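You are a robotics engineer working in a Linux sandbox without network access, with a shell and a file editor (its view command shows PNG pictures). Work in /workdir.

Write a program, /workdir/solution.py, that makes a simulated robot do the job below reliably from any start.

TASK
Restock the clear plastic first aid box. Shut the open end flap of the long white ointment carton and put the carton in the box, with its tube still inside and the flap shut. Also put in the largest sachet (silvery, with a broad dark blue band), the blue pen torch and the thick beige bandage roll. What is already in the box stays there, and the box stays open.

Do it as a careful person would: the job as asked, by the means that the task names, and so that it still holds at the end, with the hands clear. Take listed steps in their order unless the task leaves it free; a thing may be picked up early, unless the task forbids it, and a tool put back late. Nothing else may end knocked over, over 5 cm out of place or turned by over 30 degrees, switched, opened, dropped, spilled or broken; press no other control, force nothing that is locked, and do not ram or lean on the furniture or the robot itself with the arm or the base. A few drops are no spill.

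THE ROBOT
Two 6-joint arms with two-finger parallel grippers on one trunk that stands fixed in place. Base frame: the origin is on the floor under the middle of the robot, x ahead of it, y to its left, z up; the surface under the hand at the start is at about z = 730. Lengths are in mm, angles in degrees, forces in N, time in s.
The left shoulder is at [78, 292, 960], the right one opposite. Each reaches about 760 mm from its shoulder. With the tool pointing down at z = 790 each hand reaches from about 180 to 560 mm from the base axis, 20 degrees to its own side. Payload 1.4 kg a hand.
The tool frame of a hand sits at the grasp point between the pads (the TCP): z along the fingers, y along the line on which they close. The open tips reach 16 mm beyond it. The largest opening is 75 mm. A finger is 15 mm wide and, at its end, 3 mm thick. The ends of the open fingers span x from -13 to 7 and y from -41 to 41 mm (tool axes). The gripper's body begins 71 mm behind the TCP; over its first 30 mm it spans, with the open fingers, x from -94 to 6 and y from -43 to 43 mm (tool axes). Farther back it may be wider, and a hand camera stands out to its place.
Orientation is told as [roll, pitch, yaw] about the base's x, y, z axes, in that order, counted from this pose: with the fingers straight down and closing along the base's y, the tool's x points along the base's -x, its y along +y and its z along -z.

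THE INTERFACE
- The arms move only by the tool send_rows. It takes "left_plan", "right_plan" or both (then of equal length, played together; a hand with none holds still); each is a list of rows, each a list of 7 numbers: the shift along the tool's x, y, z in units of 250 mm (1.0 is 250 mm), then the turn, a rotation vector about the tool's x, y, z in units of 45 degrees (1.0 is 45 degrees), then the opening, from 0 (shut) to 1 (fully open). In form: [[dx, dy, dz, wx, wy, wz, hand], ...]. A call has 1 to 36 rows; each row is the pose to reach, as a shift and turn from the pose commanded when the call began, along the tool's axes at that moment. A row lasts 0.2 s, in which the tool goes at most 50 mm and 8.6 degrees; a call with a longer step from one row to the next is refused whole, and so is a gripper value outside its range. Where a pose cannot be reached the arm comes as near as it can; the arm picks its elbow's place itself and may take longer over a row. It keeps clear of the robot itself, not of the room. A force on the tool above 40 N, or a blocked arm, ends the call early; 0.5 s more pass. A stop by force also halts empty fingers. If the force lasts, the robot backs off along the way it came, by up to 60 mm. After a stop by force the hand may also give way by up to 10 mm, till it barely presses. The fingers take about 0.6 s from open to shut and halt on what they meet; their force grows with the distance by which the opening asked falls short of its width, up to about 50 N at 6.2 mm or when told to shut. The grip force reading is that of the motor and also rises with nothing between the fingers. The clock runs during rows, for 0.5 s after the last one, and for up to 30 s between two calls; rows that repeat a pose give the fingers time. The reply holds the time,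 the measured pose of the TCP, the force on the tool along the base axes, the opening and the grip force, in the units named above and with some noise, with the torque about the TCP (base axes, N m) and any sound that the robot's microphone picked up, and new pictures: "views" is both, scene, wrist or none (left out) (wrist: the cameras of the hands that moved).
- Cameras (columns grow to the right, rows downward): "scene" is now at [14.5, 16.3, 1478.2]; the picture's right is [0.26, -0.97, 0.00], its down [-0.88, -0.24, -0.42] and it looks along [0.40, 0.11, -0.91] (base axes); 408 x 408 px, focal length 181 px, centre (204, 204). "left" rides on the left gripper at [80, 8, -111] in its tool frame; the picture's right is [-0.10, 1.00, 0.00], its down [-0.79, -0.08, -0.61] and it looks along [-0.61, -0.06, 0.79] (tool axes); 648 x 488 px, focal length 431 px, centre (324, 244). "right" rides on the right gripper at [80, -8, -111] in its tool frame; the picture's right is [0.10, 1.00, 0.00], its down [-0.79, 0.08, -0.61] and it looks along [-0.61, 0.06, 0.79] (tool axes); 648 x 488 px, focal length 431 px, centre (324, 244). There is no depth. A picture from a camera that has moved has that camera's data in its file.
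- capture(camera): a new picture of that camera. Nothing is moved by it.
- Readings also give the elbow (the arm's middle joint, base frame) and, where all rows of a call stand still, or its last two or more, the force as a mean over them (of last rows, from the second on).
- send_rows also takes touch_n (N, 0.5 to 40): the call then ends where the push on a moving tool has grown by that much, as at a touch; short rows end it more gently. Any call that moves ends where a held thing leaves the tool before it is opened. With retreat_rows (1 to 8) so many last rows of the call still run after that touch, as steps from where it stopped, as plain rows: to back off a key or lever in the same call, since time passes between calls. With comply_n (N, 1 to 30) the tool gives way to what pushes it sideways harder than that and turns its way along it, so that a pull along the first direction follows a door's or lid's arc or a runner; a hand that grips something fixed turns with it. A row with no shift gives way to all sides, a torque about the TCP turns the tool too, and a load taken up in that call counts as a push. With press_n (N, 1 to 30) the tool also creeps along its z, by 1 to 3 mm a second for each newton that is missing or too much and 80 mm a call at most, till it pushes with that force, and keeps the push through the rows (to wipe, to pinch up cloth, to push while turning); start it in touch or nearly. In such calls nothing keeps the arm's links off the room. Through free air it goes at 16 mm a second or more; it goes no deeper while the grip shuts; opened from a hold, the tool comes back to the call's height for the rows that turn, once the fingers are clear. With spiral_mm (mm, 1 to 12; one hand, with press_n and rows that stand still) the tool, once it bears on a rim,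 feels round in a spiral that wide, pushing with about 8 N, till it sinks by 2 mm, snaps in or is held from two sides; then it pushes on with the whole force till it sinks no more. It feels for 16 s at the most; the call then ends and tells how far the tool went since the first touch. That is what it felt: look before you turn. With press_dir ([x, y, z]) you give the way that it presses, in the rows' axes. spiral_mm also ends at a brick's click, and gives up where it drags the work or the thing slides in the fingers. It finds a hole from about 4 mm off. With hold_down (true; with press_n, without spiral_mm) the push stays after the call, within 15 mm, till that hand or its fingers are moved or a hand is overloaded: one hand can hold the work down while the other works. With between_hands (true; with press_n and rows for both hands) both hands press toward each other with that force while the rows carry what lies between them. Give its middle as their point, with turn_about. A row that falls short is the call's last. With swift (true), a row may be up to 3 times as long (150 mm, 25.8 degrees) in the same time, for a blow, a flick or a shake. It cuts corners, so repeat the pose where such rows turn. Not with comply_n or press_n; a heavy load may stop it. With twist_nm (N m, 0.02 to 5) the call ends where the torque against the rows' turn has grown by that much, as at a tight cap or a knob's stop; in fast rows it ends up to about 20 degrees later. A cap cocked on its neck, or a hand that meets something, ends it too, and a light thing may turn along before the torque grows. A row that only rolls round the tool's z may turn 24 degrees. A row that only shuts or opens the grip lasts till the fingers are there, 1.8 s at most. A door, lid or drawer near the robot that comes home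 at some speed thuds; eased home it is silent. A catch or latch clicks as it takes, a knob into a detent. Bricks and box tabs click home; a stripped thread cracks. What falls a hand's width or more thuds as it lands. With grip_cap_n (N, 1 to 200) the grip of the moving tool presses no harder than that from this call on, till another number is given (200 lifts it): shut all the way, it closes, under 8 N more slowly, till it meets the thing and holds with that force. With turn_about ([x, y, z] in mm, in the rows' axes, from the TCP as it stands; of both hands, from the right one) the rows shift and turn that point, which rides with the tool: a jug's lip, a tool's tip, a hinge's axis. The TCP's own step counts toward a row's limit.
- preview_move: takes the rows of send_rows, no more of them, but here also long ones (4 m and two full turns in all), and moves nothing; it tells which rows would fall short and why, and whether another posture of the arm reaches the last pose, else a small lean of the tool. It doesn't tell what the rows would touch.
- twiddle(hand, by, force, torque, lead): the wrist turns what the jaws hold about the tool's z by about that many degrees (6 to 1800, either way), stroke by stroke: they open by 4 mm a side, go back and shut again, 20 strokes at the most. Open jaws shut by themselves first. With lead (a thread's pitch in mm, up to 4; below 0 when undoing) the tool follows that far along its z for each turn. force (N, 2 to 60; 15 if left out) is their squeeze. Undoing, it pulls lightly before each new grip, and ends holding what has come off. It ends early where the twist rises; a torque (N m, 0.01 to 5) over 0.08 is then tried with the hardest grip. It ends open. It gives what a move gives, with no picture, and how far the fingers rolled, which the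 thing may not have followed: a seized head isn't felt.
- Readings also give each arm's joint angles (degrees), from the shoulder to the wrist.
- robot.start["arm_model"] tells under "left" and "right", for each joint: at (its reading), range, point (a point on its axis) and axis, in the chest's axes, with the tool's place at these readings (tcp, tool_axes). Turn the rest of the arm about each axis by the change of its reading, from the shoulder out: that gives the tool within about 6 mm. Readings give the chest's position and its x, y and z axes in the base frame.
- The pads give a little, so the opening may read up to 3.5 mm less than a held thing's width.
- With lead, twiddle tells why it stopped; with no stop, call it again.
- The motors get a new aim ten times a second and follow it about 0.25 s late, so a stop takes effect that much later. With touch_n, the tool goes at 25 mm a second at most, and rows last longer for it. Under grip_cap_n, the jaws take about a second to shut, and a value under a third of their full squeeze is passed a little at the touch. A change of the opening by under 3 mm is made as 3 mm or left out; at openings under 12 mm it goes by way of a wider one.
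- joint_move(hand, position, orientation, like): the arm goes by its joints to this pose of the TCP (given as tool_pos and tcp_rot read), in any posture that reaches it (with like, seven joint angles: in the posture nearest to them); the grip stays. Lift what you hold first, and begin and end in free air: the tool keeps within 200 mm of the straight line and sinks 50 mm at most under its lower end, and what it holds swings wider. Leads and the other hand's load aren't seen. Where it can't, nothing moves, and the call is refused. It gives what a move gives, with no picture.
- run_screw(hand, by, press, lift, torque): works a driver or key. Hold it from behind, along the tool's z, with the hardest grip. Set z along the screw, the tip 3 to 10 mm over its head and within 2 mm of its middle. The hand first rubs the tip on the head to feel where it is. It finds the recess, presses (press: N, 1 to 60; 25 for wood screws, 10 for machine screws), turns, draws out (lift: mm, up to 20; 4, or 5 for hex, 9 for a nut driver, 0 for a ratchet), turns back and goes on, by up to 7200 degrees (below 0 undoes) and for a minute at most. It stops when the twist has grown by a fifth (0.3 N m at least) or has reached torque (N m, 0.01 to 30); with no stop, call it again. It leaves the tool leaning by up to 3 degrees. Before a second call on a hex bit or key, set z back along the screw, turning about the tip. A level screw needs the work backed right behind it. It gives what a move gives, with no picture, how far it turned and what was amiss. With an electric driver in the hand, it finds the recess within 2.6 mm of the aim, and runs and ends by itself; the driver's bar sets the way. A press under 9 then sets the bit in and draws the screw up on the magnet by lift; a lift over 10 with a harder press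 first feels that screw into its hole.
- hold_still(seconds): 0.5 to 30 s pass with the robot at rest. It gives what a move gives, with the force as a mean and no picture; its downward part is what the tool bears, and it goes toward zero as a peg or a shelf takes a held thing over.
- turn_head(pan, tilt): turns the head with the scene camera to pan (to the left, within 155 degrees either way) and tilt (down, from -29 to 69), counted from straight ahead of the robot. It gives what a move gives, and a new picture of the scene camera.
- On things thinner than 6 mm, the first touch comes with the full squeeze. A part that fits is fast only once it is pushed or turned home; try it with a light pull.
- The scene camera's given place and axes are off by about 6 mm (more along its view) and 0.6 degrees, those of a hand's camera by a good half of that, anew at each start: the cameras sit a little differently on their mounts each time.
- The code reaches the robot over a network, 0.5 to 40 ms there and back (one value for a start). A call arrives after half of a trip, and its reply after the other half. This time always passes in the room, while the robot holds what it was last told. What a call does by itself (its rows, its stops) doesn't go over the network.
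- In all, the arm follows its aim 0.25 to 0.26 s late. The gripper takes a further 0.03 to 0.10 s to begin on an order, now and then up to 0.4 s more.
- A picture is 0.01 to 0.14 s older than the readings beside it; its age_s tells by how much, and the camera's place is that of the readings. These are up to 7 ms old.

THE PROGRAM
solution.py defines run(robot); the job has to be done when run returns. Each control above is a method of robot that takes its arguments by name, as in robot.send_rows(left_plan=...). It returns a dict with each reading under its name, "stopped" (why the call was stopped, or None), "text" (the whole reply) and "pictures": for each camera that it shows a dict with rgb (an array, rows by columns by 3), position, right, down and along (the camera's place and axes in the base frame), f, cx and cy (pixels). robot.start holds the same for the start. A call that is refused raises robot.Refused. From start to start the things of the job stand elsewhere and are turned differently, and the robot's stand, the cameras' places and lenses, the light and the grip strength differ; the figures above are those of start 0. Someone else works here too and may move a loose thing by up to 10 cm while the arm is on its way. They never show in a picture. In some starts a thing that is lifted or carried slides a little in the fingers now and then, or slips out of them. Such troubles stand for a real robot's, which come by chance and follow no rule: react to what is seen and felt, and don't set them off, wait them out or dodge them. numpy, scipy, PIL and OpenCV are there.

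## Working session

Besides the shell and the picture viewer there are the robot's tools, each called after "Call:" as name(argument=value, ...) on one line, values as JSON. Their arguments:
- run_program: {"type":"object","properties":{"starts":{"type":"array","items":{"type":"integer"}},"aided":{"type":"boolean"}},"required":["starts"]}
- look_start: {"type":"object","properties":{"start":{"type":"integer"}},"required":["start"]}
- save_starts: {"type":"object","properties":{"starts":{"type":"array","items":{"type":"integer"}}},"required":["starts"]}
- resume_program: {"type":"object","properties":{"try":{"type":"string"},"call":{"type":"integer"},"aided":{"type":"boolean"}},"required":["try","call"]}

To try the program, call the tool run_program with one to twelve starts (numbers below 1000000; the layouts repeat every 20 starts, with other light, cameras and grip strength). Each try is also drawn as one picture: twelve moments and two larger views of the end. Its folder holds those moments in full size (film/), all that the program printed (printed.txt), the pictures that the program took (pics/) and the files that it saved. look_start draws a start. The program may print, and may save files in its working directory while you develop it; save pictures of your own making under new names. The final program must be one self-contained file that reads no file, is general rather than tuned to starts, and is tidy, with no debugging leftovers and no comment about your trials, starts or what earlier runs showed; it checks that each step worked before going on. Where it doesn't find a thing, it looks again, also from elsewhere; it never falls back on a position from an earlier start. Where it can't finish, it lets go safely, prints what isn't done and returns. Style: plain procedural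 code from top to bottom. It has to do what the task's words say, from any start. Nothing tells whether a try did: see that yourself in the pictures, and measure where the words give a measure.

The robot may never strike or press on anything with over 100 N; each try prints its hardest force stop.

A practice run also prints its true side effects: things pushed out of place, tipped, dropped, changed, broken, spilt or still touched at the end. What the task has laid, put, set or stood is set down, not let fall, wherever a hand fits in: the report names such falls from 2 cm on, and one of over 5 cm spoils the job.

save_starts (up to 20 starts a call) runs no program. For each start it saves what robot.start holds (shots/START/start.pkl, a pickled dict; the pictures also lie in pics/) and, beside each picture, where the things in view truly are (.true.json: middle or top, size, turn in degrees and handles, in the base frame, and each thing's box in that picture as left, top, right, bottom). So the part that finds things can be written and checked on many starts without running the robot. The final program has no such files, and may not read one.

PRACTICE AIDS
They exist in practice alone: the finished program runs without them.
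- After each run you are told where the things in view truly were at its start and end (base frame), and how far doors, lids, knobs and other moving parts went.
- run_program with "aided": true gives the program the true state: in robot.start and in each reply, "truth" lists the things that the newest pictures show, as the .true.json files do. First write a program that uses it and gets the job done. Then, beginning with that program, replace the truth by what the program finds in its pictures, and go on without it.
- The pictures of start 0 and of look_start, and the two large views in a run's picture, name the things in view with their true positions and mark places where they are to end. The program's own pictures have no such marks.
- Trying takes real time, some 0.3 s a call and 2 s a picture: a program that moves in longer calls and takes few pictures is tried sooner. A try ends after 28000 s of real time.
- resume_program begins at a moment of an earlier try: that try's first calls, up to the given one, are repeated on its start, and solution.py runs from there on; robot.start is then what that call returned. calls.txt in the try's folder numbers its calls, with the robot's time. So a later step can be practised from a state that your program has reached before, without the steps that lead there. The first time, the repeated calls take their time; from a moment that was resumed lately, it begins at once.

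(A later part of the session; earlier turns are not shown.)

Call:
run_program(starts=[200,203,204,205,206,208,210,213,215,217])

```text
start 200: the program ran to its end; ended at 359 s after 229 calls; force stops 0; side effects: none; picture: runs/020_start200/film.png
truly, at the start (base frame, mm): carton flap middle [283.0, 47.0, 758.0], turned to 100.0 degrees (shut 0.0, open 150.0); ointment carton middle [334.0, 96.0, 742.0], turned -136.0 degrees; first aid box middle [492.0, 18.0, 770.0], turned -44.0 degrees; rehydration salts sachet middle [469.0, 187.0, 732.0]; pen torch middle [257.0, -93.0, 738.0], turned -53.0 degrees; crepe bandage middle [409.0, -128.0, 750.0]; surgical tape roll middle [403.0, -6.0, 757.0], turned 45.0 degrees; bottle cap middle [432.0, -15.0, 750.0], turned 46.0 degrees; blister pack middle [198.0, -226.0, 732.0], turned -45.0 degrees; antiseptic bottle middle [460.0, -42.0, 750.0], turned 46.0 degrees; gauze bandage middle [467.0, 52.0, 751.0]; gauze swab middle [480.0, 18.0, 757.0], its own corners [[437.0, -2.0, 769.0], [500.0, -26.0, 751.0], [525.0, 37.0, 750.0], [463.0, 62.0, 771.0]], 100% lying open; clear plastic bag middle [502.0, 35.0, 761.0]; first aid lid middle [492.0, 18.0, 736.0], turned 136.0 degrees; gauze swab middle [551.0, -146.0, 732.0], its own corners [[503.0, -159.0, 734.0], [564.0, -194.0, 731.0], [598.0, -133.0, 732.0], [537.0, -98.0, 732.0]], 100% lying open; plaster strip middle [559.0, -103.0, 731.0], its own corners [[481.0, -119.0, 731.0], [542.0, -180.0, 731.0], [636.0, -87.0, 731.0], [575.0, -26.0, 730.0]], 100% lying open
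truly, at the end (base frame, mm): ointment carton middle [481.0, 31.0, 760.0], turned 36.0 degrees; first aid box middle [491.0, 19.0, 770.0], turned -44.0 degrees; rehydration salts sachet middle [529.0, 6.0, 745.0]; pen torch middle [472.0, 49.0, 776.0], turned -137.0 degrees; crepe bandage middle [515.0, 5.0, 767.0]; Wednesday lid middle [180.0, -420.0, 754.0], turned to -0.0 degrees (shut 0.0, open 125.0); Thursday lid middle [199.0, -438.0, 754.0], turned to -0.0 degrees (shut 0.0, open 125.0); Friday lid middle [218.0, -455.0, 754.0], turned to -0.0 degrees (shut 0.0, open 125.0); pill box middle [200.0, -437.0, 741.0], turned -43.0 degrees; Saturday lid middle [237.0, -473.0, 754.0], turned to -0.0 degrees (shut 0.0, open 125.0); blister pack middle [198.0, -226.0, 732.0], turned -45.0 degrees; Sunday lid middle [256.0, -491.0, 754.0], turned to -0.0 degrees (shut 0.0, open 125.0); steel gallipot middle [181.0, -569.0, 748.0], turned -45.0 degrees; inspection card middle [-56.0, -417.0, 730.0], its own corners [[-124.0, -410.0, 730.0], [-42.0, -484.0, 730.0], [11.0, -424.0, 730.0], [-71.0, -351.0, 730.0]], 100% lying open; lid middle [-131.0, -491.0, 859.0], turned 35.0 degrees; medicine cup middle [-3.0, -583.0, 751.0], turned -45.0 degrees
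truly, parts that move: carton flap turns from 0 (shut) to 150 (open) degrees: 100 at the start, -0 to 100 on the way, -0 at the end; Thursday lid turns from 0 (shut) to 125 (open) degrees: -0 at the start, -0 to -0 on the way, -0 at the end; Friday lid turns from 0 (shut) to 125 (open) degrees: -0 at the start, -0 to -0 on the way, -0 at the end; Saturday lid turns from 0 (shut) to 125 (open) degrees: -0 at the start, -0 to -0 on the way, -0 at the end; Sunday lid turns from 0 (shut) to 125 (open) degrees: -0 at the start, -0 to -0 on the way, -0 at the end; torch key slides from 0 (shut) to 2 (open) mm: -0 at the start, -0 to -0 on the way, -0 at the end; Tuesday lid turns from 0 (shut) to 125 (open) degrees: -0 at the start, -0 to -0 on the way, -0 at the end; Monday lid turns from 0 (shut) to 125 (open) degrees: -0 at the start, -0 to -0 on the way, -0 at the end

start 203: the program ran to its end; ended at 374 s after 250 calls; force stops 0; side effects: none; picture: runs/020_start203/film.png
truly, at the start (base frame, mm): carton flap middle [354.0, -24.0, 758.0], turned to 100.0 degrees (shut 0.0, open 150.0); ointment carton middle [405.0, 25.0, 742.0], turned -136.0 degrees; first aid box middle [563.0, -53.0, 770.0], turned -44.0 degrees; rehydration salts sachet middle [540.0, 116.0, 732.0]; pen torch middle [211.0, -190.0, 738.0], turned 18.0 degrees; crepe bandage middle [480.0, -199.0, 750.0]; blister pack middle [269.0, -297.0, 732.0], turned -45.0 degrees; Monday lid middle [212.0, -455.0, 754.0], turned to -0.0 degrees (shut 0.0, open 125.0); Tuesday lid middle [231.0, -473.0, 754.0], turned to -0.0 degrees (shut 0.0, open 125.0); Wednesday lid middle [250.0, -491.0, 754.0], turned to -0.0 degrees (shut 0.0, open 125.0); Thursday lid middle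 [269.0, -508.0, 754.0], turned to -0.0 degrees (shut 0.0, open 125.0); Friday lid middle [288.0, -526.0, 754.0], turned to -0.0 degrees (shut 0.0, open 125.0); pill box middle [270.0, -508.0, 741.0], turned -43.0 degrees; Saturday lid middle [307.0, -544.0, 754.0], turned to -0.0 degrees (shut 0.0, open 125.0); Sunday lid middle [326.0, -562.0, 754.0], turned to -0.0 degrees (shut 0.0, open 125.0); surgical tape roll middle [473.0, -77.0, 757.0], turned 45.0 degrees
truly, at the end (base frame, mm): ointment carton middle [579.0, -57.0, 751.0], turned -164.0 degrees; first aid box middle [569.0, -53.0, 770.0], turned -42.0 degrees; rehydration salts sachet middle [618.0, -75.0, 760.0]; pen torch middle [561.0, -32.0, 760.0], turned -156.0 degrees; crepe bandage middle [571.0, -82.0, 786.0]; blister pack middle [269.0, -297.0, 732.0], turned -45.0 degrees; Monday lid middle [212.0, -455.0, 754.0], turned to -0.0 degrees (shut 0.0, open 125.0); Tuesday lid middle [231.0, -473.0, 754.0], turned to -0.0 degrees (shut 0.0, open 125.0); Wednesday lid middle [250.0, -491.0, 754.0], turned to -0.0 degrees (shut 0.0, open 125.0); Thursday lid middle [269.0, -508.0, 754.0], turned to -0.0 degrees (shut 0.0, open 125.0); pill box middle [270.0, -508.0, 741.0], turned -43.0 degrees; Friday lid middle [288.0, -526.0, 754.0], turned to -0.0 degrees (shut 0.0, open 125.0); Saturday lid middle [307.0, -544.0, 754.0], turned to -0.0 degrees (shut 0.0, open 125.0); Sunday lid middle [326.0, -562.0, 754.0], turned to -0.0 degrees (shut 0.0, open 125.0); capsule dish middle [134.0, -566.0, 740.0], turned -45.0 degrees; inspection card middle [14.0, -488.0, 730.0], its own corners [[-53.0, -481.0, 730.0], [28.0, -554.0, 730.0], [82.0, -495.0, 730.0], [0.0, -421.0, 730.0]], 100% lying open
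truly, parts that move: carton flap turns from 0 (shut) to 150 (open) degrees: 100 at the start, -0 to 100 on the way, -0 at the end; Monday lid turns from 0 (shut) to 125 (open) degrees: -0 at the start, -0 to -0 on the way, -0 at the end; Tuesday lid turns from 0 (shut) to 125 (open) degrees: -0 at the start, -0 to -0 on the way, -0 at the end; Wednesday lid turns from 0 (shut) to 125 (open) degrees: -0 at the start, -0 to -0 on the way, -0 at the end; Thursday lid turns from 0 (shut) to 125 (open) degrees: -0 at the start, -0 to -0 on the way, -0 at the end; Friday lid turns from 0 (shut) to 125 (open) degrees: -0 at the start, -0 to -0 on the way, -0 at the end; Saturday lid turns from 0 (shut) to 125 (open) degrees: -0 at the start, -0 to -0 on the way, -0 at the end; Sunday lid turns from 0 (shut) to 125 (open) degrees: -0 at the start, -0 to -0 on the way, -0 at the end
moved bandage 215

start 204: the program ran to its end; ended at 369 s after 238 calls; force stops 0; side effects: none; picture: runs/020_start204/film.png
truly, at the start (base frame, mm): carton flap middle [318.0, 83.0, 758.0], turned to 100.0 degrees (shut 0.0, open 150.0); ointment carton middle [369.0, 131.0, 742.0], turned -136.0 degrees; first aid box middle [528.0, 53.0, 770.0], turned -44.0 degrees; rehydration salts sachet middle [505.0, 222.0, 732.0]; pen torch middle [303.0, -38.0, 738.0], turned -93.0 degrees; crepe bandage middle [445.0, -93.0, 750.0]; Wednesday lid middle [215.0, -385.0, 754.0], turned to -0.0 degrees (shut 0.0, open 125.0); Thursday lid middle [234.0, -402.0, 754.0], turned to -0.0 degrees (shut 0.0, open 125.0); Tuesday lid middle [196.0, -367.0, 754.0], turned to -0.0 degrees (shut 0.0, open 125.0); Friday lid middle [253.0, -420.0, 754.0], turned to -0.0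 degrees (shut 0.0, open 125.0); Saturday lid middle [272.0, -438.0, 754.0], turned to -0.0 degrees (shut 0.0, open 125.0); pill box middle [235.0, -402.0, 741.0], turned -43.0 degrees; Sunday lid middle [291.0, -455.0, 754.0], turned to -0.0 degrees (shut 0.0, open 125.0); blister pack middle [233.0, -191.0, 732.0], turned -45.0 degrees; surgical tape roll middle [438.0, 29.0, 757.0], turned 45.0 degrees; gauze bandage middle [503.0, 87.0, 751.0]
truly, at the end (base frame, mm): ointment carton middle [530.0, 63.0, 758.0], turned 31.0 degrees; first aid box middle [526.0, 54.0, 770.0], turned -44.0 degrees; rehydration salts sachet middle [561.0, 40.0, 743.0]; pen torch middle [511.0, 81.0, 762.0], turned -143.0 degrees; crepe bandage middle [564.0, 28.0, 769.0]; Tuesday lid middle [196.0, -367.0, 754.0], turned to -0.0 degrees (shut 0.0, open 125.0); Monday lid middle [177.0, -349.0, 754.0], turned to -0.0 degrees (shut 0.0, open 125.0); Wednesday lid middle [215.0, -385.0, 754.0], turned to -0.0 degrees (shut 0.0, open 125.0); Thursday lid middle [234.0, -402.0, 754.0], turned to -0.0 degrees (shut 0.0, open 125.0); Friday lid middle [253.0, -420.0, 754.0], turned to -0.0 degrees (shut 0.0, open 125.0); pill box middle [235.0, -402.0, 741.0], turned -43.0 degrees; Saturday lid middle [272.0, -438.0, 754.0], turned to -0.0 degrees (shut 0.0, open 125.0); Sunday lid middle [291.0, -455.0, 754.0], turned to -0.0 degrees (shut 0.0, open 125.0); blister pack middle [233.0, -191.0, 732.0], turned -45.0 degrees; steel gallipot middle [216.0, -534.0, 748.0], turned -45.0 degrees; lid middle [-95.0, -456.0, 859.0], turned 35.0 degrees
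truly, parts that move: carton flap turns from 0 (shut) to 150 (open) degrees: 100 at the start, 0 to 100 on the way, 0 at the end; Wednesday lid turns from 0 (shut) to 125 (open) degrees: -0 at the start, -0 to -0 on the way, -0 at the end; Thursday lid turns from 0 (shut) to 125 (open) degrees: -0 at the start, -0 to -0 on the way, -0 at the end; Tuesday lid turns from 0 (shut) to 125 (open) degrees: -0 at the start, -0 to -0 on the way, -0 at the end; Friday lid turns from 0 (shut) to 125 (open) degrees: -0 at the start, -0 to -0 on the way, -0 at the end; Saturday lid turns from 0 (shut) to 125 (open) degrees: -0 at the start, -0 to -0 on the way, -0 at the end; Sunday lid turns from 0 (shut) to 125 (open) degrees: -0 at the start, -0 to -0 on the way, -0 at the end; torch key slides from 0 (shut) to 2 (open) mm: -0 at the start, -0 to -0 on the way, -0 at the end
not as before sachet 123
moved bandage 201

start 205: the program ran to its end; ended at 377 s after 236 calls; force stops 0; side effects: none; picture: runs/020_start205/film.png
truly, at the start (base frame, mm): carton flap middle [318.0, 12.0, 758.0], turned to 100.0 degrees (shut 0.0, open 150.0); ointment carton middle [369.0, 61.0, 742.0], turned -136.0 degrees; first aid box middle [528.0, -17.0, 770.0], turned -44.0 degrees; rehydration salts sachet middle [504.0, 152.0, 732.0]; pen torch middle [266.0, -24.0, 738.0], turned 145.0 degrees; crepe bandage middle [445.0, -164.0, 750.0]; torch key middle [247.0, -11.0, 748.0], slid to -0.0 (shut 0.0, open 2.0); surgical tape roll middle [438.0, -41.0, 757.0], turned 45.0 degrees; blister pack middle [233.0, -262.0, 732.0], turned -45.0 degrees; bottle cap middle [467.0, -50.0, 750.0], turned 46.0 degrees; antiseptic bottle middle [495.0, -78.0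, 750.0], turned 46.0 degrees; gauze swab middle [515.0, -17.0, 757.0], its own corners [[472.0, -37.0, 769.0], [535.0, -61.0, 751.0], [560.0, 2.0, 750.0], [498.0, 27.0, 771.0]], 100% lying open; gauze bandage middle [503.0, 16.0, 751.0]; clear plastic bag middle [537.0, -1.0, 761.0]; first aid lid middle [528.0, -17.0, 736.0], turned 136.0 degrees; gauze swab middle [586.0, -181.0, 732.0], its own corners [[538.0, -194.0, 734.0], [599.0, -229.0, 731.0], [634.0, -168.0, 732.0], [573.0, -134.0, 732.0]], 100% lying open
truly, at the end (base frame, mm): carton flap middle [567.0, 37.0, 751.0], turned to -0.0 degrees (shut 0.0, open 150.0); ointment carton middle [519.0, 2.0, 751.0], turned 36.0 degrees; first aid box middle [523.0, -13.0, 770.0], turned -43.0 degrees; rehydration salts sachet middle [566.0, -22.0, 744.0]; pen torch middle [514.0, 25.0, 773.0], turned 48.0 degrees; crepe bandage middle [549.0, -25.0, 766.0]; Tuesday lid middle [196.0, -437.0, 754.0], turned to -0.0 degrees (shut 0.0, open 125.0); blister pack middle [233.0, -262.0, 732.0], turned -45.0 degrees; Wednesday lid middle [215.0, -455.0, 754.0], turned to -0.0 degrees (shut 0.0, open 125.0); Thursday lid middle [234.0, -473.0, 754.0], turned to -0.0 degrees (shut 0.0, open 125.0); Friday lid middle [253.0, -491.0, 754.0], turned to -0.0 degrees (shut 0.0, open 125.0); pill box middle [235.0, -472.0, 741.0], turned -43.0 degrees; Saturday lid middle [272.0, -508.0, 754.0], turned to -0.0 degrees (shut 0.0, open 125.0); Sunday lid middle [291.0, -526.0, 754.0], turned to -0.0 degrees (shut 0.0, open 125.0); capsule dish middle [99.0, -530.0, 740.0], turned -45.0 degrees; steel gallipot middle [216.0, -604.0, 748.0], turned -45.0 degrees
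truly, parts that move: carton flap turns from 0 (shut) to 150 (open) degrees: 100 at the start, 0 to 100 on the way, -0 at the end; torch key slides from 0 (shut) to 2 (open) mm: -0 at the start, -0 to -0 on the way, -0 at the end; Tuesday lid turns from 0 (shut) to 125 (open) degrees: -0 at the start, -0 to -0 on the way, -0 at the end; Wednesday lid turns from 0 (shut) to 125 (open) degrees: -0 at the start, -0 to -0 on the way, -0 at the end; Thursday lid turns from 0 (shut) to 125 (open) degrees: -0 at the start, -0 to -0 on the way, -0 at the end; Friday lid turns from 0 (shut) to 125 (open) degrees: -0 at the start, -0 to -0 on the way, -0 at the end; Monday lid turns from 0 (shut) to 125 (open) degrees: -0 at the start, -0 to -0 on the way, -0 at the end; Saturday lid turns from 0 (shut) to 125 (open) degrees: -0 at the start, -0 to -0 on the way, -0 at the end
moved bandage 202

start 206: the program ran to its end; ended at 373 s after 251 calls; force stops 0; side effects: none; picture: runs/020_start206/film.png
truly, at the start (base frame, mm): carton flap middle [367.0, 83.0, 758.0], turned to 100.0 degrees (shut 0.0, open 150.0); ointment carton middle [368.0, 154.0, 742.0], turned -91.0 degrees; first aid box middle [536.0, 211.0, 770.0], turned 1.0 degrees; rehydration salts sachet middle [400.0, 314.0, 732.0]; pen torch middle [397.0, -135.0, 738.0], turned -20.0 degrees; crepe bandage middle [580.0, 48.0, 750.0]; gauze bandage middle [494.0, 217.0, 751.0]; surgical tape roll middle [489.0, 130.0, 757.0], turned 90.0 degrees; clear plastic bag middle [530.0, 229.0, 761.0]; gauze swab middle [527.0, 202.0, 757.0], its own corners [[510.0, 157.0, 769.0], [572.0, 185.0, 751.0], [545.0, 247.0, 750.0], [483.0, 221.0, 771.0]], 100% lying open; bottle cap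 middle [516.0, 145.0, 750.0], turned 91.0 degrees; cotton wool roll middle [537.0, 288.0, 753.0]; first aid lid middle [536.0, 210.0, 736.0], turned -179.0 degrees; antiseptic bottle middle [555.0, 145.0, 750.0], turned 91.0 degrees; blister pack middle [500.0, -170.0, 732.0], turned 0.0 degrees; wipe sachet middle [644.0, 307.0, 732.0]
truly, at the end (base frame, mm): carton flap middle [527.0, 288.0, 756.0], turned to -0.0 degrees (shut 0.0, open 150.0); ointment carton middle [522.0, 228.0, 757.0], turned 85.0 degrees; first aid box middle [531.0, 221.0, 770.0], turned 5.0 degrees; rehydration salts sachet middle [564.0, 240.0, 745.0]; pen torch middle [499.0, 228.0, 765.0], turned -92.0 degrees; crepe bandage middle [566.0, 165.0, 784.0]; contents list middle [385.0, -345.0, 731.0], its own corners [[338.0, -422.0, 730.0], [443.0, -415.0, 730.0], [432.0, -268.0, 730.0], [328.0, -275.0, 731.0]], 100% lying open; rubber stamp middle [350.0, -525.0, 769.0], turned 80.0 degrees; gauze bandage middle [480.0, 221.0, 751.0]; hand gel pump bottle middle [360.0, -615.0, 818.0], turned 100.0 degrees; torch key middle [504.0, 205.0, 775.0], slid to -0.0 (shut 0.0, open 2.0); lid middle [455.0, -590.0, 859.0], turned 80.0 degrees; blister pack middle [495.0, -310.0, 732.0], turned 14.0 degrees; cotton wool roll middle [526.0, 310.0, 753.0]; inspection card middle [455.0, -485.0, 730.0], its own corners [[402.0, -528.0, 730.0], [512.0, -522.0, 730.0], [508.0, -442.0, 730.0], [398.0, -448.0, 730.0]], 100% lying open; tweezer arm middle [507.0, -391.0, 735.0], turned to -0.0 degrees (shut 0.0, open 2.0)
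truly, parts that move: carton flap turns from 0 (shut) to 150 (open) degrees: 100 at the start, 0 to 100 on the way, -0 at the end; torch key slides from 0 (shut) to 2 (open) mm: -0 at the start, -0 to -0 on the way, -0 at the end; Monday lid turns from 0 (shut) to 125 (open) degrees: -0 at the start, -0 to -0 on the way, -0 at the end; Tuesday lid turns from 0 (shut) to 125 (open) degrees: -0 at the start, -0 to -0 on the way, -0 at the end; tweezer arm turns from 0 (shut) to 2 (open) degrees: -0 at the start, -0 to -0 on the way, -0 at the end; Wednesday lid turns from 0 (shut) to 125 (open) degrees: -0 at the start, -0 to -0 on the way, -0 at the end; Thursday lid turns from 0 (shut) to 125 (open) degrees: -0 at the start, -0 to -0 on the way, -0 at the end
not as before bandage 201
moved bandage 207

start 208: the program ran to its end; ended at 423 s after 267 calls; force stops 0; side effects: none; picture: runs/020_start208/film.png
truly, at the start (base frame, mm): carton flap middle [367.0, 83.0, 758.0], turned to 100.0 degrees (shut 0.0, open 150.0); ointment carton middle [368.0, 154.0, 742.0], turned -91.0 degrees; first aid box middle [536.0, 211.0, 770.0], turned 1.0 degrees; rehydration salts sachet middle [400.0, 314.0, 732.0]; pen torch middle [362.0, -110.0, 738.0], turned -82.0 degrees; crepe bandage middle [580.0, 48.0, 750.0]; torch key middle [365.0, -134.0, 748.0], slid to -0.0 (shut 0.0, open 2.0); gauze bandage middle [494.0, 217.0, 751.0]; clear plastic bag middle [530.0, 229.0, 761.0]; cotton wool roll middle [537.0, 288.0, 753.0]; gauze swab middle [527.0, 202.0, 757.0], its own corners [[510.0, 157.0, 769.0], [572.0, 185.0, 751.0], [545.0, 247.0, 750.0], [483.0, 221.0, 771.0]], 100% lying open; surgical tape roll middle [489.0, 130.0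, 757.0], turned 90.0 degrees; first aid lid middle [536.0, 210.0, 736.0], turned -179.0 degrees; antiseptic bottle middle [555.0, 145.0, 750.0], turned 91.0 degrees; blister pack middle [500.0, -170.0, 732.0], turned 0.0 degrees; wipe sachet middle [644.0, 307.0, 732.0]
truly, at the end (base frame, mm): carton flap middle [524.0, 275.0, 758.0], turned to -0.0 degrees (shut 0.0, open 150.0); ointment carton middle [516.0, 215.0, 760.0], turned 83.0 degrees; first aid box middle [536.0, 211.0, 770.0], turned 1.0 degrees; rehydration salts sachet middle [567.0, 225.0, 742.0]; pen torch middle [484.0, 228.0, 774.0], turned -89.0 degrees; crepe bandage middle [574.0, 209.0, 760.0]; contents list middle [385.0, -345.0, 731.0], its own corners [[338.0, -422.0, 730.0], [443.0, -415.0, 730.0], [432.0, -268.0, 730.0], [328.0, -275.0, 731.0]], 100% lying open; rubber stamp middle [350.0, -525.0, 769.0], turned 80.0 degrees; torch key middle [483.0, 205.0, 784.0], slid to -0.0 (shut 0.0, open 2.0); hand gel pump bottle middle [360.0, -615.0, 818.0], turned 100.0 degrees; gauze bandage middle [485.0, 216.0, 751.0]; lid middle [455.0, -590.0, 859.0], turned 80.0 degrees; blister pack middle [495.0, -310.0, 732.0], turned 14.0 degrees; inspection card middle [455.0, -485.0, 730.0], its own corners [[402.0, -528.0, 730.0], [512.0, -522.0, 730.0], [508.0, -442.0, 730.0], [398.0, -448.0, 730.0]], 100% lying open; tweezer arm middle [507.0, -391.0, 735.0], turned to -0.0 degrees (shut 0.0, open 2.0); cotton wool roll middle [536.0, 298.0, 753.0]
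truly, parts that move: carton flap turns from 0 (shut) to 150 (open) degrees: 100 at the start, -0 to 100 on the way, -0 at the end; torch key slides from 0 (shut) to 2 (open) mm: -0 at the start, -0 to -0 on the way, -0 at the end; hand gel pump bottle pump slides from 0 (shut) to 13 (open) mm: -0 at the start, -0 to -0 on the way, -0 at the end; Monday lid turns from 0 (shut) to 125 (open) degrees: -0 at the start, -0 to -0 on the way, -0 at the end; Tuesday lid turns from 0 (shut) to 125 (open) degrees: -0 at the start, -0 to -0 on the way, -0 at the end; tweezer arm turns from 0 (shut) to 2 (open) degrees: -0 at the start, -0 to -0 on the way, -0 at the end; Wednesday lid turns from 0 (shut) to 125 (open) degrees: -0 at the start, -0 to -0 on the way, -0 at the end; Thursday lid turns from 0 (shut) to 125 (open) degrees: -0 at the start, -0 to -0 on the way, -0 at the end
Trying again: the fingers missed the torch 173
not as before torch 178
moved torch 183
not as before torch 186
not as before bandage 225

start 210: the program ran to its end; ended at 366 s after 238 calls; force stops 0; side effects: none; picture: runs/020_start210/film.png
truly, at the start (base frame, mm): carton flap middle [354.0, -24.0, 758.0], turned to 100.0 degrees (shut 0.0, open 150.0); ointment carton middle [405.0, 25.0, 742.0], turned -136.0 degrees; first aid box middle [563.0, -53.0, 770.0], turned -44.0 degrees; rehydration salts sachet middle [540.0, 116.0, 732.0]; pen torch middle [374.0, -211.0, 738.0], turned 100.0 degrees; crepe bandage middle [480.0, -199.0, 750.0]; blister pack middle [269.0, -297.0, 732.0], turned -45.0 degrees; torch key middle [370.0, -188.0, 748.0], slid to -0.0 (shut 0.0, open 2.0); Monday lid middle [212.0, -455.0, 754.0], turned to -0.0 degrees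 (shut 0.0, open 125.0); Tuesday lid middle [231.0, -473.0, 754.0], turned to -0.0 degrees (shut 0.0, open 125.0); Wednesday lid middle [250.0, -491.0, 754.0], turned to -0.0 degrees (shut 0.0, open 125.0); Thursday lid middle [269.0, -508.0, 754.0], turned to -0.0 degrees (shut 0.0, open 125.0); Friday lid middle [288.0, -526.0, 754.0], turned to -0.0 degrees (shut 0.0, open 125.0); pill box middle [270.0, -508.0, 741.0], turned -43.0 degrees; Saturday lid middle [307.0, -544.0, 754.0], turned to -0.0 degrees (shut 0.0, open 125.0); surgical tape roll middle [473.0, -77.0, 757.0], turned 45.0 degrees
truly, at the end (base frame, mm): carton flap middle [514.0, -73.0, 756.0], turned to -0.0 degrees (shut 0.0, open 150.0); ointment carton middle [556.0, -30.0, 757.0], turned -135.0 degrees; first aid box middle [564.0, -53.0, 770.0], turned -44.0 degrees; rehydration salts sachet middle [592.0, -64.0, 743.0]; pen torch middle [550.0, -16.0, 777.0], turned 48.0 degrees; crepe bandage middle [585.0, -93.0, 771.0]; blister pack middle [269.0, -297.0, 732.0], turned -45.0 degrees; Monday lid middle [212.0, -455.0, 754.0], turned to -0.0 degrees (shut 0.0, open 125.0); blister pack middle [166.0, -392.0, 732.0], turned -31.0 degrees; Tuesday lid middle [231.0, -473.0, 754.0], turned to -0.0 degrees (shut 0.0, open 125.0); Wednesday lid middle [250.0, -491.0, 754.0], turned to -0.0 degrees (shut 0.0, open 125.0); Thursday lid middle [269.0, -508.0, 754.0], turned to -0.0 degrees (shut 0.0, open 125.0); pill box middle [270.0, -508.0, 741.0], turned -43.0 degrees; Friday lid middle [288.0, -526.0, 754.0], turned to -0.0 degrees (shut 0.0, open 125.0); Saturday lid middle [307.0, -544.0, 754.0], turned to -0.0 degrees (shut 0.0, open 125.0); Sunday lid middle [326.0, -562.0, 754.0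], turned to -0.0 degrees (shut 0.0, open 125.0)
truly, parts that move: carton flap turns from 0 (shut) to 150 (open) degrees: 100 at the start, -0 to 100 on the way, -0 at the end; torch key slides from 0 (shut) to 2 (open) mm: -0 at the start, -0 to -0 on the way, -0 at the end; Monday lid turns from 0 (shut) to 125 (open) degrees: -0 at the start, -0 to -0 on the way, -0 at the end; Tuesday lid turns from 0 (shut) to 125 (open) degrees: -0 at the start, -0 to -0 on the way, -0 at the end; Wednesday lid turns from 0 (shut) to 125 (open) degrees: -0 at the start, -0 to -0 on the way, -0 at the end; Thursday lid turns from 0 (shut) to 125 (open) degrees: -0 at the start, -0 to -0 on the way, -0 at the end; Friday lid turns from 0 (shut) to 125 (open) degrees: -0 at the start, -0 to -0 on the way, -0 at the end; Saturday lid turns from 0 (shut) to 125 (open) degrees: -0 at the start, -0 to -0 on the way, -0 at the end
not as before bandage 196
moved bandage 200

start 213: the program ran to its end; ended at 352 s after 236 calls; force stops 0; side effects: none; picture: runs/020_start213/film.png
truly, at the start (base frame, mm): carton flap middle [318.0, 12.0, 758.0], turned to 100.0 degrees (shut 0.0, open 150.0); ointment carton middle [369.0, 61.0, 742.0], turned -136.0 degrees; first aid box middle [528.0, -17.0, 770.0], turned -44.0 degrees; rehydration salts sachet middle [504.0, 152.0, 732.0]; pen torch middle [210.0, -66.0, 738.0], turned 83.0 degrees; crepe bandage middle [445.0, -164.0, 750.0]; surgical tape roll middle [438.0, -41.0, 757.0], turned 45.0 degrees; blister pack middle [233.0, -262.0, 732.0], turned -45.0 degrees; bottle cap middle [467.0, -50.0, 750.0], turned 46.0 degrees; antiseptic bottle middle [495.0, -78.0, 750.0], turned 46.0 degrees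; gauze swab middle [515.0, -17.0, 757.0], its own corners [[472.0, -37.0, 769.0], [535.0, -61.0, 751.0], [560.0, 2.0, 750.0], [498.0, 27.0, 771.0]], 100% lying open; gauze bandage middle [503.0, 16.0, 751.0]; clear plastic bag middle [537.0, -1.0, 761.0]; first aid lid middle [528.0, -17.0, 736.0], turned 136.0 degrees; gauze swab middle [586.0, -181.0, 732.0], its own corners [[538.0, -194.0, 734.0], [599.0, -229.0, 731.0], [634.0, -168.0, 732.0], [573.0, -134.0, 732.0]], 100% lying open; plaster strip middle [594.0, -138.0, 731.0], its own corners [[517.0, -155.0, 731.0], [578.0, -216.0, 731.0], [671.0, -122.0, 731.0], [610.0, -61.0, 730.0]], 100% lying open
truly, at the end (base frame, mm): carton flap middle [472.0, -41.0, 754.0], turned to -0.0 degrees (shut 0.0, open 150.0); ointment carton middle [519.0, -4.0, 756.0], turned -143.0 degrees; first aid box middle [528.0, -17.0, 770.0], turned -44.0 degrees; rehydration salts sachet middle [562.0, -22.0, 741.0]; pen torch middle [510.0, 31.0, 774.0], turned 49.0 degrees; crepe bandage middle [564.0, -40.0, 759.0]; Tuesday lid middle [196.0, -437.0, 754.0], turned to -0.0 degrees (shut 0.0, open 125.0); Wednesday lid middle [215.0, -455.0, 754.0], turned to -0.0 degrees (shut 0.0, open 125.0); blister pack middle [233.0, -262.0, 732.0], turned -45.0 degrees; Thursday lid middle [234.0, -473.0, 754.0], turned to -0.0 degrees (shut 0.0, open 125.0); Friday lid middle [253.0, -491.0, 754.0], turned to -0.0 degrees (shut 0.0, open 125.0); pill box middle [235.0, -472.0, 741.0], turned -43.0 degrees; Saturday lid middle [272.0, -508.0, 754.0], turned to -0.0 degrees (shut 0.0, open 125.0); Sunday lid middle [291.0, -526.0, 754.0], turned to -0.0 degrees (shut 0.0, open 125.0); capsule dish middle [99.0, -530.0, 740.0],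 turned -45.0 degrees; steel gallipot middle [216.0, -604.0, 748.0], turned -45.0 degrees
truly, parts that move: carton flap turns from 0 (shut) to 150 (open) degrees: 100 at the start, -0 to 100 on the way, -0 at the end; Tuesday lid turns from 0 (shut) to 125 (open) degrees: -0 at the start, -0 to -0 on the way, -0 at the end; Wednesday lid turns from 0 (shut) to 125 (open) degrees: -0 at the start, -0 to -0 on the way, -0 at the end; Thursday lid turns from 0 (shut) to 125 (open) degrees: -0 at the start, -0 to -0 on the way, -0 at the end; Friday lid turns from 0 (shut) to 125 (open) degrees: -0 at the start, -0 to -0 on the way, -0 at the end; Saturday lid turns from 0 (shut) to 125 (open) degrees: -0 at the start, -0 to -0 on the way, -0 at the end; Sunday lid turns from 0 (shut) to 125 (open) degrees: -0 at the start, -0 to -0 on the way, -0 at the end; torch key slides from 0 (shut) to 2 (open) mm: -0 at the start, -0 to -0 on the way, -0 at the end

start 215: the program ran to its end; ended at 372 s after 244 calls; force stops 0; side effects: none; picture: runs/020_start215/film.png
truly, at the start (base frame, mm): carton flap middle [283.0, -23.0, 758.0], turned to 100.0 degrees (shut 0.0, open 150.0); ointment carton middle [334.0, 25.0, 742.0], turned -136.0 degrees; first aid box middle [493.0, -53.0, 770.0], turned -44.0 degrees; rehydration salts sachet middle [469.0, 117.0, 732.0]; pen torch middle [233.0, -119.0, 738.0], turned -1.0 degrees; crepe bandage middle [409.0, -199.0, 750.0]; torch key middle [257.0, -119.0, 748.0], slid to -0.0 (shut 0.0, open 2.0); surgical tape roll middle [403.0, -77.0, 757.0], turned 45.0 degrees; bottle cap middle [432.0, -85.0, 750.0], turned 46.0 degrees; blister pack middle [198.0, -297.0, 732.0], turned -45.0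 degrees; antiseptic bottle middle [460.0, -113.0, 750.0], turned 46.0 degrees; gauze swab middle [480.0, -52.0, 757.0], its own corners [[437.0, -73.0, 769.0], [500.0, -96.0, 751.0], [525.0, -34.0, 750.0], [463.0, -8.0, 771.0]], 100% lying open; gauze bandage middle [467.0, -19.0, 751.0]; clear plastic bag middle [502.0, -36.0, 761.0]; first aid lid middle [492.0, -53.0, 736.0], turned 136.0 degrees; gauze swab middle [551.0, -217.0, 732.0], its own corners [[503.0, -230.0, 734.0], [564.0, -264.0, 731.0], [598.0, -203.0, 732.0], [537.0, -169.0, 732.0]], 100% lying open
truly, at the end (base frame, mm): carton flap middle [433.0, -75.0, 767.0], turned to 0.1 degrees (shut 0.0, open 150.0); ointment carton middle [479.0, -37.0, 761.0], turned -141.0 degrees; first aid box middle [492.0, -53.0, 770.0], turned -44.0 degrees; rehydration salts sachet middle [529.0, -61.0, 742.0]; pen torch middle [464.0, -9.0, 774.0], turned -141.0 degrees; crepe bandage middle [526.0, -79.0, 760.0]; blister pack middle [198.0, -297.0, 732.0], turned -45.0 degrees; Thursday lid middle [199.0, -508.0, 754.0], turned to -0.0 degrees (shut 0.0, open 125.0); Friday lid middle [218.0, -526.0, 754.0], turned to -0.0 degrees (shut 0.0, open 125.0); pill box middle [200.0, -508.0, 741.0], turned -43.0 degrees; Saturday lid middle [237.0, -544.0, 754.0], turned to -0.0 degrees (shut 0.0, open 125.0); Sunday lid middle [256.0, -561.0, 754.0], turned to -0.0 degrees (shut 0.0, open 125.0); capsule dish middle [64.0, -566.0, 740.0], turned -45.0 degrees; surgical tape roll middle [402.0, -77.0, 756.0], turned 44.0 degrees; bottle cap middle [424.0, -90.0, 750.0], turned 53.0 degrees; steel gallipot middle [181.0, -640.0, 748.0], turned -45.0 degrees
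truly, parts that move: carton flap turns from 0 (shut) to 150 (open) degrees: 100 at the start, 0 to 100 on the way, 0.1 at the end; torch key slides from 0 (shut) to 2 (open) mm: -0 at the start, -0 to -0 on the way, -0 at the end; Saturday lid turns from 0 (shut) to 125 (open) degrees: -0 at the start, -0 to -0 on the way, -0 at the end; Sunday lid turns from 0 (shut) to 125 (open) degrees: -0 at the start, -0 to -0 on the way, -0 at the end; Monday lid turns from 0 (shut) to 125 (open) degrees: -0 at the start, -0 to -0 on the way, -0 at the end; Tuesday lid turns from 0 (shut) to 125 (open) degrees: -0 at the start, -0 to -0 on the way, -0 at the end; Wednesday lid turns from 0 (shut) to 125 (open) degrees: -0 at the start, -0 to -0 on the way, -0 at the end; Thursday lid turns from 0 (shut) to 125 (open) degrees: -0 at the start, -0 to -0 on the way, -0 at the end
moved bandage 210

start 217: the program ran to its end; ended at 356 s after 236 calls; force stops 0; side effects: none; picture: runs/020_start217/film.png
truly, at the start (base frame, mm): carton flap middle [354.0, -24.0, 758.0], turned to 100.0 degrees (shut 0.0, open 150.0); ointment carton middle [405.0, 25.0, 742.0], turned -136.0 degrees; first aid box middle [563.0, -53.0, 770.0], turned -44.0 degrees; rehydration salts sachet middle [540.0, 116.0, 732.0]; pen torch middle [219.0, -120.0, 738.0], turned -5.0 degrees; crepe bandage middle [480.0, -199.0, 750.0]; blister pack middle [269.0, -297.0, 732.0], turned -45.0 degrees; torch key middle [242.0, -122.0, 748.0], slid to -0.0 (shut 0.0, open 2.0); Monday lid middle [212.0, -455.0, 754.0], turned to -0.0 degrees (shut 0.0, open 125.0); Tuesday lid middle [231.0, -473.0, 754.0], turned to -0.0 degrees (shut 0.0, open 125.0); Wednesday lid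 middle [250.0, -491.0, 754.0], turned to -0.0 degrees (shut 0.0, open 125.0); Thursday lid middle [269.0, -508.0, 754.0], turned to -0.0 degrees (shut 0.0, open 125.0); Friday lid middle [288.0, -526.0, 754.0], turned to -0.0 degrees (shut 0.0, open 125.0); pill box middle [270.0, -508.0, 741.0], turned -43.0 degrees; surgical tape roll middle [473.0, -77.0, 757.0], turned 45.0 degrees; Saturday lid middle [307.0, -544.0, 754.0], turned to -0.0 degrees (shut 0.0, open 125.0)
truly, at the end (base frame, mm): ointment carton middle [556.0, -36.0, 751.0], turned -144.0 degrees; first aid box middle [562.0, -51.0, 770.0], turned -44.0 degrees; rehydration salts sachet middle [600.0, -61.0, 742.0]; pen torch middle [576.0, -54.0, 759.0], turned -146.0 degrees; crepe bandage middle [525.0, -113.0, 784.0]; Monday lid middle [212.0, -455.0, 754.0], turned to -0.0 degrees (shut 0.0, open 125.0); blister pack middle [166.0, -392.0, 732.0], turned -31.0 degrees; blister pack middle [269.0, -297.0, 732.0], turned -45.0 degrees; Tuesday lid middle [231.0, -473.0, 754.0], turned to -0.0 degrees (shut 0.0, open 125.0); Wednesday lid middle [250.0, -491.0, 754.0], turned to -0.0 degrees (shut 0.0, open 125.0); Thursday lid middle [269.0, -508.0, 754.0], turned to -0.0 degrees (shut 0.0, open 125.0); pill box middle [270.0, -508.0, 741.0], turned -43.0 degrees; Friday lid middle [288.0, -526.0, 754.0], turned to -0.0 degrees (shut 0.0, open 125.0); Saturday lid middle [307.0, -544.0, 754.0], turned to -0.0 degrees (shut 0.0, open 125.0); capsule dish middle [134.0, -566.0, 740.0], turned -45.0 degrees; Sunday lid middle [326.0, -562.0, 754.0], turned to -0.0 degrees (shut 0.0, open 125.0)
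truly, parts that move: carton flap turns from 0 (shut) to 150 (open) degrees: 100 at the start, -0 to 100 on the way, -0 at the end; torch key slides from 0 (shut) to 2 (open) mm: -0 at the start, -0 to -0 on the way, -0 at the end; Monday lid turns from 0 (shut) to 125 (open) degrees: -0 at the start, -0 to -0 on the way, -0 at the end; Tuesday lid turns from 0 (shut) to 125 (open) degrees: -0 at the start, -0 to -0 on the way, -0 at the end; Wednesday lid turns from 0 (shut) to 125 (open) degrees: -0 at the start, -0 to -0 on the way, -0 at the end; Thursday lid turns from 0 (shut) to 125 (open) degrees: -0 at the start, -0 to -0 on the way, -0 at the end; Friday lid turns from 0 (shut) to 125 (open) degrees: -0 at the start, -0 to -0 on the way, -0 at the end; Saturday lid turns from 0 (shut) to 125 (open) degrees: -0 at the start, -0 to -0 on the way, -0 at the end
not as before bandage 201
```

```bash
cd /workdir; for s in 203 204 205 206 208 210 215 217; do echo "--- $s"; grep "bandage" runs/020_start$s/log.txt | grep "refine\|spot\|plan_take" | tail -12 | cut -c1-110 | awk '/refine/{last=$0; if(prev~/plan_take/)print; prev=$0; next}{print; prev=$0}'; done; echo; grep -h "changed" runs/020_*/log.txt | awk '{printf "%s ",$3}'
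```

```text
--- 203
51  spot bandage True [ 459.  -205.5  730. ] -28.5
211  spot bandage True [ 462.9 -207.3  730. ] 151.5
211  plan_take bandage right [ 32.4  41.5 166.6] 3.0
214   refine bandage 1 fit 0.39 [ 451.6 -204.3  730. ] 153.0 d [11.3  2.7]
217  spot bandage True [ 463.1 -205.7  730. ] 151.5
217  plan_take bandage right [ 32.4  41.5 166.6] 3.1
220   refine bandage 1 fit 0.36 [ 452.5 -203.   730. ] 153.5 d [10.7  2.7]
--- 204
51  spot bandage True [436.  -92.4 730. ] 151.5
197  spot bandage True [432.2 -90.6 730. ] -27.5
197  plan_take bandage right [ 27.7 -21.6  -5.4] 2.3
200   refine bandage 1 fit 0.45 [420.3 -87.4 730. ] -26.0 d [-12.   -2.7]
203  spot bandage True [432.8 -91.9 730. ] -27.5
203  plan_take bandage right [ 27.7 -21.6  -5.4] 2.2
206   refine bandage 1 fit 0.46 [420.1 -86.  730. ] -26.0 d [-14.   -0.7]
--- 205
51  spot bandage True [ 431.  -164.9  730. ] -27.5
198  spot bandage True [ 428.5 -164.9  730. ] 151.5
198  plan_take bandage right [ 18.   42.6 171. ] 1.9
201   refine bandage 1 fit 0.41 [ 419.7 -161.6  730. ] 153.0 d [9.3 1.3]
204  spot bandage True [ 428.6 -160.9  730. ] 151.5
204  plan_take bandage right [ 32.4  41.5 166.6] 2.1
207   refine bandage 1 fit 0.42 [ 421.2 -160.7  730. ] 154.0 d [6.7 3.3]
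--- 206
51  spot bandage True [566.3  60.3 730. ] -162.5
201  spot bandage True [576.7  62.8 730. ] 18.5
201  plan_take bandage right [ 27.3 -31.4  -7.8] 8.3
206   refine bandage 1 fit 0.41 [573.3  62.4 730. ] 22.0 d [-3.3  0.7]
210  spot bandage True [576.1  62.6 730. ] 18.5
210  plan_take bandage right [ 27.3 -31.4  -7.8] 8.3
216   refine bandage 1 fit 0.36 [570.2  63.4 730. ] 22.0 d [-5.3  2.7]
--- 208
51  spot bandage True [574.2  48.  730. ] 16.0
225  spot bandage True [584.2  50.5 730. ] -163.5
225  plan_take bandage right [ 47.4  29.2 165.4] 5.9
229   refine bandage 1 fit 0.56 [583.6  52.4 730. ] -162.0 d [-0. -2.]
--- 210
51  spot bandage True [ 487.6 -203.3  730. ] 151.5
196  spot bandage True [ 480.7 -198.6  730. ] 151.5
196  plan_take bandage right [ 32.4  41.5 166.6] 3.3
199   refine bandage 1 fit 0.41 [ 473.6 -197.8  730. ] 154.5 d [6.7 2.7]
202  spot bandage True [ 480.5 -197.7  730. ] 151.5
202  plan_take bandage right [ 32.4  41.5 166.6] 3.4
205   refine bandage 1 fit 0.43 [ 471.9 -195.3  730. ] 153.5 d [8.7 2. ]
--- 215
51  spot bandage True [ 398.1 -197.8  730. ] 152.5
206  spot bandage True [ 401.9 -199.7  730. ] -27.5
206  plan_take bandage right [ 27.9 -11.8  -2.9] 1.7
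209   refine bandage 1 fit 0.43 [ 392.1 -195.4  730. ] -26.0 d [-10.7  -0.7]
212  spot bandage True [ 400.6 -197.9  730. ] -27.5
212  plan_take bandage right [ 27.9 -11.8  -2.9] 1.7
215   refine bandage 1 fit 0.41 [ 392.2 -195.1  730. ] -26.0 d [-8.7 -1.3]
--- 217
51  spot bandage True [ 496.6 -200.2  730. ] -27.5
201  spot bandage True [ 488.8 -196.8  730. ] -27.5
201  plan_take bandage right [ 27.9 -11.8  -2.9] 8.2
204   refine bandage 1 fit 0.45 [ 480.3 -193.1  730. ] -25.0 d [-9.3 -0.7]

6797 2230 1665 2985 5159 3365 9113 2772 7584 989 2877 2739 4815 3106 3177 2959 6355 3330 2740 3163 5094 3531 4711 6192 5016 5213 4723 2476 2826 4010 3646 2908 5136 3520 4933 4025 6132 3371 2980 1586 
```

```bash
cd /workdir && grep "sachet" runs/020_start204/log.txt | grep "spot" ; awk '$1>=158 && $1<=200' runs/020_start208/log.txt | cut -c1-130; grep "spot torch" runs/020_start208/log.txt
```

```text
51  spot sachet True [460.9 265.9 730. ] 42.5
123  spot sachet True [490.9 225.9 730. ] -137.5
158   refine torch 1 fit 0.92 [ 364.3 -110.1  730. ] -82.0 d [-0.7 -0.7]
158   refine torch 1 fit 0.89 [ 363.6 -106.2  730. ] 98.0 d [4.7 0.7]
158  spot torch True [ 364.3 -110.1  730. ] -82.0
158  located torch True shut True
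158  plan_take torch left [  8.  -12.   -0.8] 1.1
160    above l tcp [ 355.3 -110.2  856.6] F [-3.9  8.8 -1.8] w 41.0 g 0.1
161    play 5 l tcp [ 356.4 -108.5  796.1] F [ 0.2 -1.2  1.7] w 41.0 g 0.0 err [-0.9 -0.4  1.8] 
162   refine torch 1 fit 0.80 [ 355.4 -104.   730. ] -81.5 d [-7.3 -8. ]
163    play 1 l tcp [ 350.1 -108.   785.1] F [ 1.7 -0.6  1.8] w 41.0 g 0.1 err [ 0.8  1.4 -1.2] 
164    play 2 l tcp [ 351.2 -108.   780.3] F [-2.1  3.   1.1] w 41.0 g 0.0 err [0.4 0.1 0.8] 
165    play 2 l tcp [ 350.9 -107.6  774.6] F [-2.8  5.5  1.5] w 41.0 g 0.0 err [-0.6  0.6  0.7] 
166    play 2 l tcp [ 350.9 -107.6  768.6] F [-0.5  2.9  1.8] w 41.0 g 0.1 err [-1.2  0.7  0.2] 
167    play 2 l tcp [ 350.8 -107.5  762.1] F [-1.8  1.6  0.3] w 41.0 g 0.0 err [-2.   1.  -0.7] 
168    play 2 l tcp [ 352.  -106.   758.8] F [-0.5 -0.6  1.7] w 41.0 g 0.0 err [-1.5  2.6  1.6] 
169    play 2 l tcp [ 354.1 -109.7  758.3] F [ 1.9 -2.4  3.1] w 41.0 g 0.1 err [-0.  -1.   6.7] 
170    play 2 l tcp [ 353.8 -110.1  757.6] F [-2.1  2.2  4.8] w 41.0 g 0.1 err [-0.4 -1.4 11.3] 
171    play 2 l tcp [ 354.8 -110.   756.8] F [-5.1  6.   6.8] w 41.0 g 0.1 err [ 0.6 -1.3 15.9] 
171    lower 5.2 l tcp [ 354.8 -110.   756.8] F [-5.1  6.   6.8] w 41.0 g 0.1
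172    hold 0.0 l tcp [ 354.  -112.   748.4] F [-1.   1.6  3.8] w 0.0 g 15.0
173    hold 0.0 l tcp [ 354.  -112.   748.4] F [-2.   1.5  3.1] w 0.0 g 14.5
173 PRINT Trying again: the fingers missed the torch
174    hold 14.0 l tcp [ 359.3 -111.8  749.9] F [-2.   2.3  2.4] w 14.0 g 0.0
175    rise l tcp [ 348.8 -110.   841.3] F [-3.5  6.7 -1.8] w 14.0 g 0.1 
175    rise r tcp [ 216.5 -331.3  990.1] F [2.3 0.7 1. ] w 74.9 g 0.1 
175 == STATE torch clock 278.4
178   refine torch 1 fit 0.75 [ 338.6 -179.1  730. ] -84.5 d [-4.7 -0. ]
178   refine torch 1 fit 0.69 [ 338.4 -176.5  730. ] 96.0 d [ 7.3 -0. ]
178  spot torch True [ 338.6 -179.1  730. ] -84.5
178  located torch False shut True
178  plan_take torch left [  7.9 -22.   -1.5] 1.9
180    above l tcp [ 331.4 -173.1  858.1] F [-5.3 10.7 -1.9] w 40.0 g 0.1
181    play 5 l tcp [ 330.1 -172.5  792.7] F [-1.3  3.4  1.2] w 40.0 g 0.1 err [-1.1  1.6 -2. ] 
182   refine torch 1 fit 0.88 [ 339.2 -165.   730. ] -84.0 d [-14.   2.]
183    rise l tcp [ 324.6 -172.8  850.6] F [ 0.3  0.4 -2.9] w 40.0 g 0.1 
183 == STATE torch clock 301.1
186   refine torch 1 fit 0.90 [ 339.3 -189.1  730. ] -83.5 d [-0.   0.7]
186   refine torch 1 fit 0.87 [ 338.8 -184.4  730. ] 96.5 d [ 4.7 -0.7]
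186  spot torch True [ 339.3 -189.1  730. ] -83.5
186  located torch False shut True
186  plan_take torch left [  7.9 -22.   -1.5] 1.9
188    above l tcp [ 331.2 -181.7  859.2] F [-5.9 12.7 -1.5] w 40.0 g 0.1
189    play 5 l tcp [ 335.5 -185.6  796.1] F [-2.   3.9  2.7] w 40.0 g 0.1 err [ 3.7 -1.4  1.4] 
190    play 1 l tcp [ 333.2 -184.8  793.4] F [ 1.6 -3.7  0. ] w 40.0 g 0.1 err [ 1.3 -0.7 -1.3] 
191   refine torch 1 fit 0.86 [ 342.9 -197.4  730. ] -84.0 d [8.7 2.7]
192    play 1 l tcp [ 334.4 -183.4  785.3] F [-2.2  3.8  1.8] w 40.0 g 0.1 err [-0.1  0.4 -1.3] 
193    play 2 l tcp [ 333.2 -183.   781.9] F [-0.2  0.   1.4] w 40.0 g 0.0 err [-2.1  0.4  2.1] 
194    play 2 l tcp [ 333.1 -182.9  776.9] F [-1.4  3.3  0.9] w 40.0 g 0.0 err [-3.   0.5  2.7] 
195    play 2 l tcp [ 334.  -182.3  770.1] F [-1.6  1.6  1.5] w 40.0 g 0.2 err [-3.   1.1  1.4] 
196    play 2 l tcp [ 333.9 -182.   763.3] F [-1.9  1.1  1.6] w 40.0 g 0.2 err [-3.8  1.3  0.2] 
197    play 2 l tcp [ 335.4 -182.6  758.5] F [-1.6  2.2  1.9] w 40.0 g 0.1 err [-3.2  0.8  0.9] 
198    play 2 l tcp [ 335.7 -180.9  752.2] F [-5.9  6.8  1.9] w 40.0 g 0.0 err [-3.7  2.4  0.2] 
199    play 2 l tcp [ 336.  -181.5  752. ] F [ 0.7 -1.3  2.7] w 40.0 g 0.0 err [-3.4  1.8  5.3] 
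200    play 2 l tcp [ 336.2 -181.9  752.1] F [-0.1  0.7  5.3] w 40.0 g 0.2 err [-3.2  1.4 10.7] 
200    lower 0.1 l tcp [ 336.2 -181.9  752.1] F [-0.1  0.7  5.3] w 40.0 g 0.2
51  spot torch True [ 365.1 -108.2  730. ] -82.0
158  spot torch True [ 364.3 -110.1  730. ] -82.0
178  spot torch True [ 338.6 -179.1  730. ] -84.5
186  spot torch True [ 339.3 -189.1  730. ] -83.5
```

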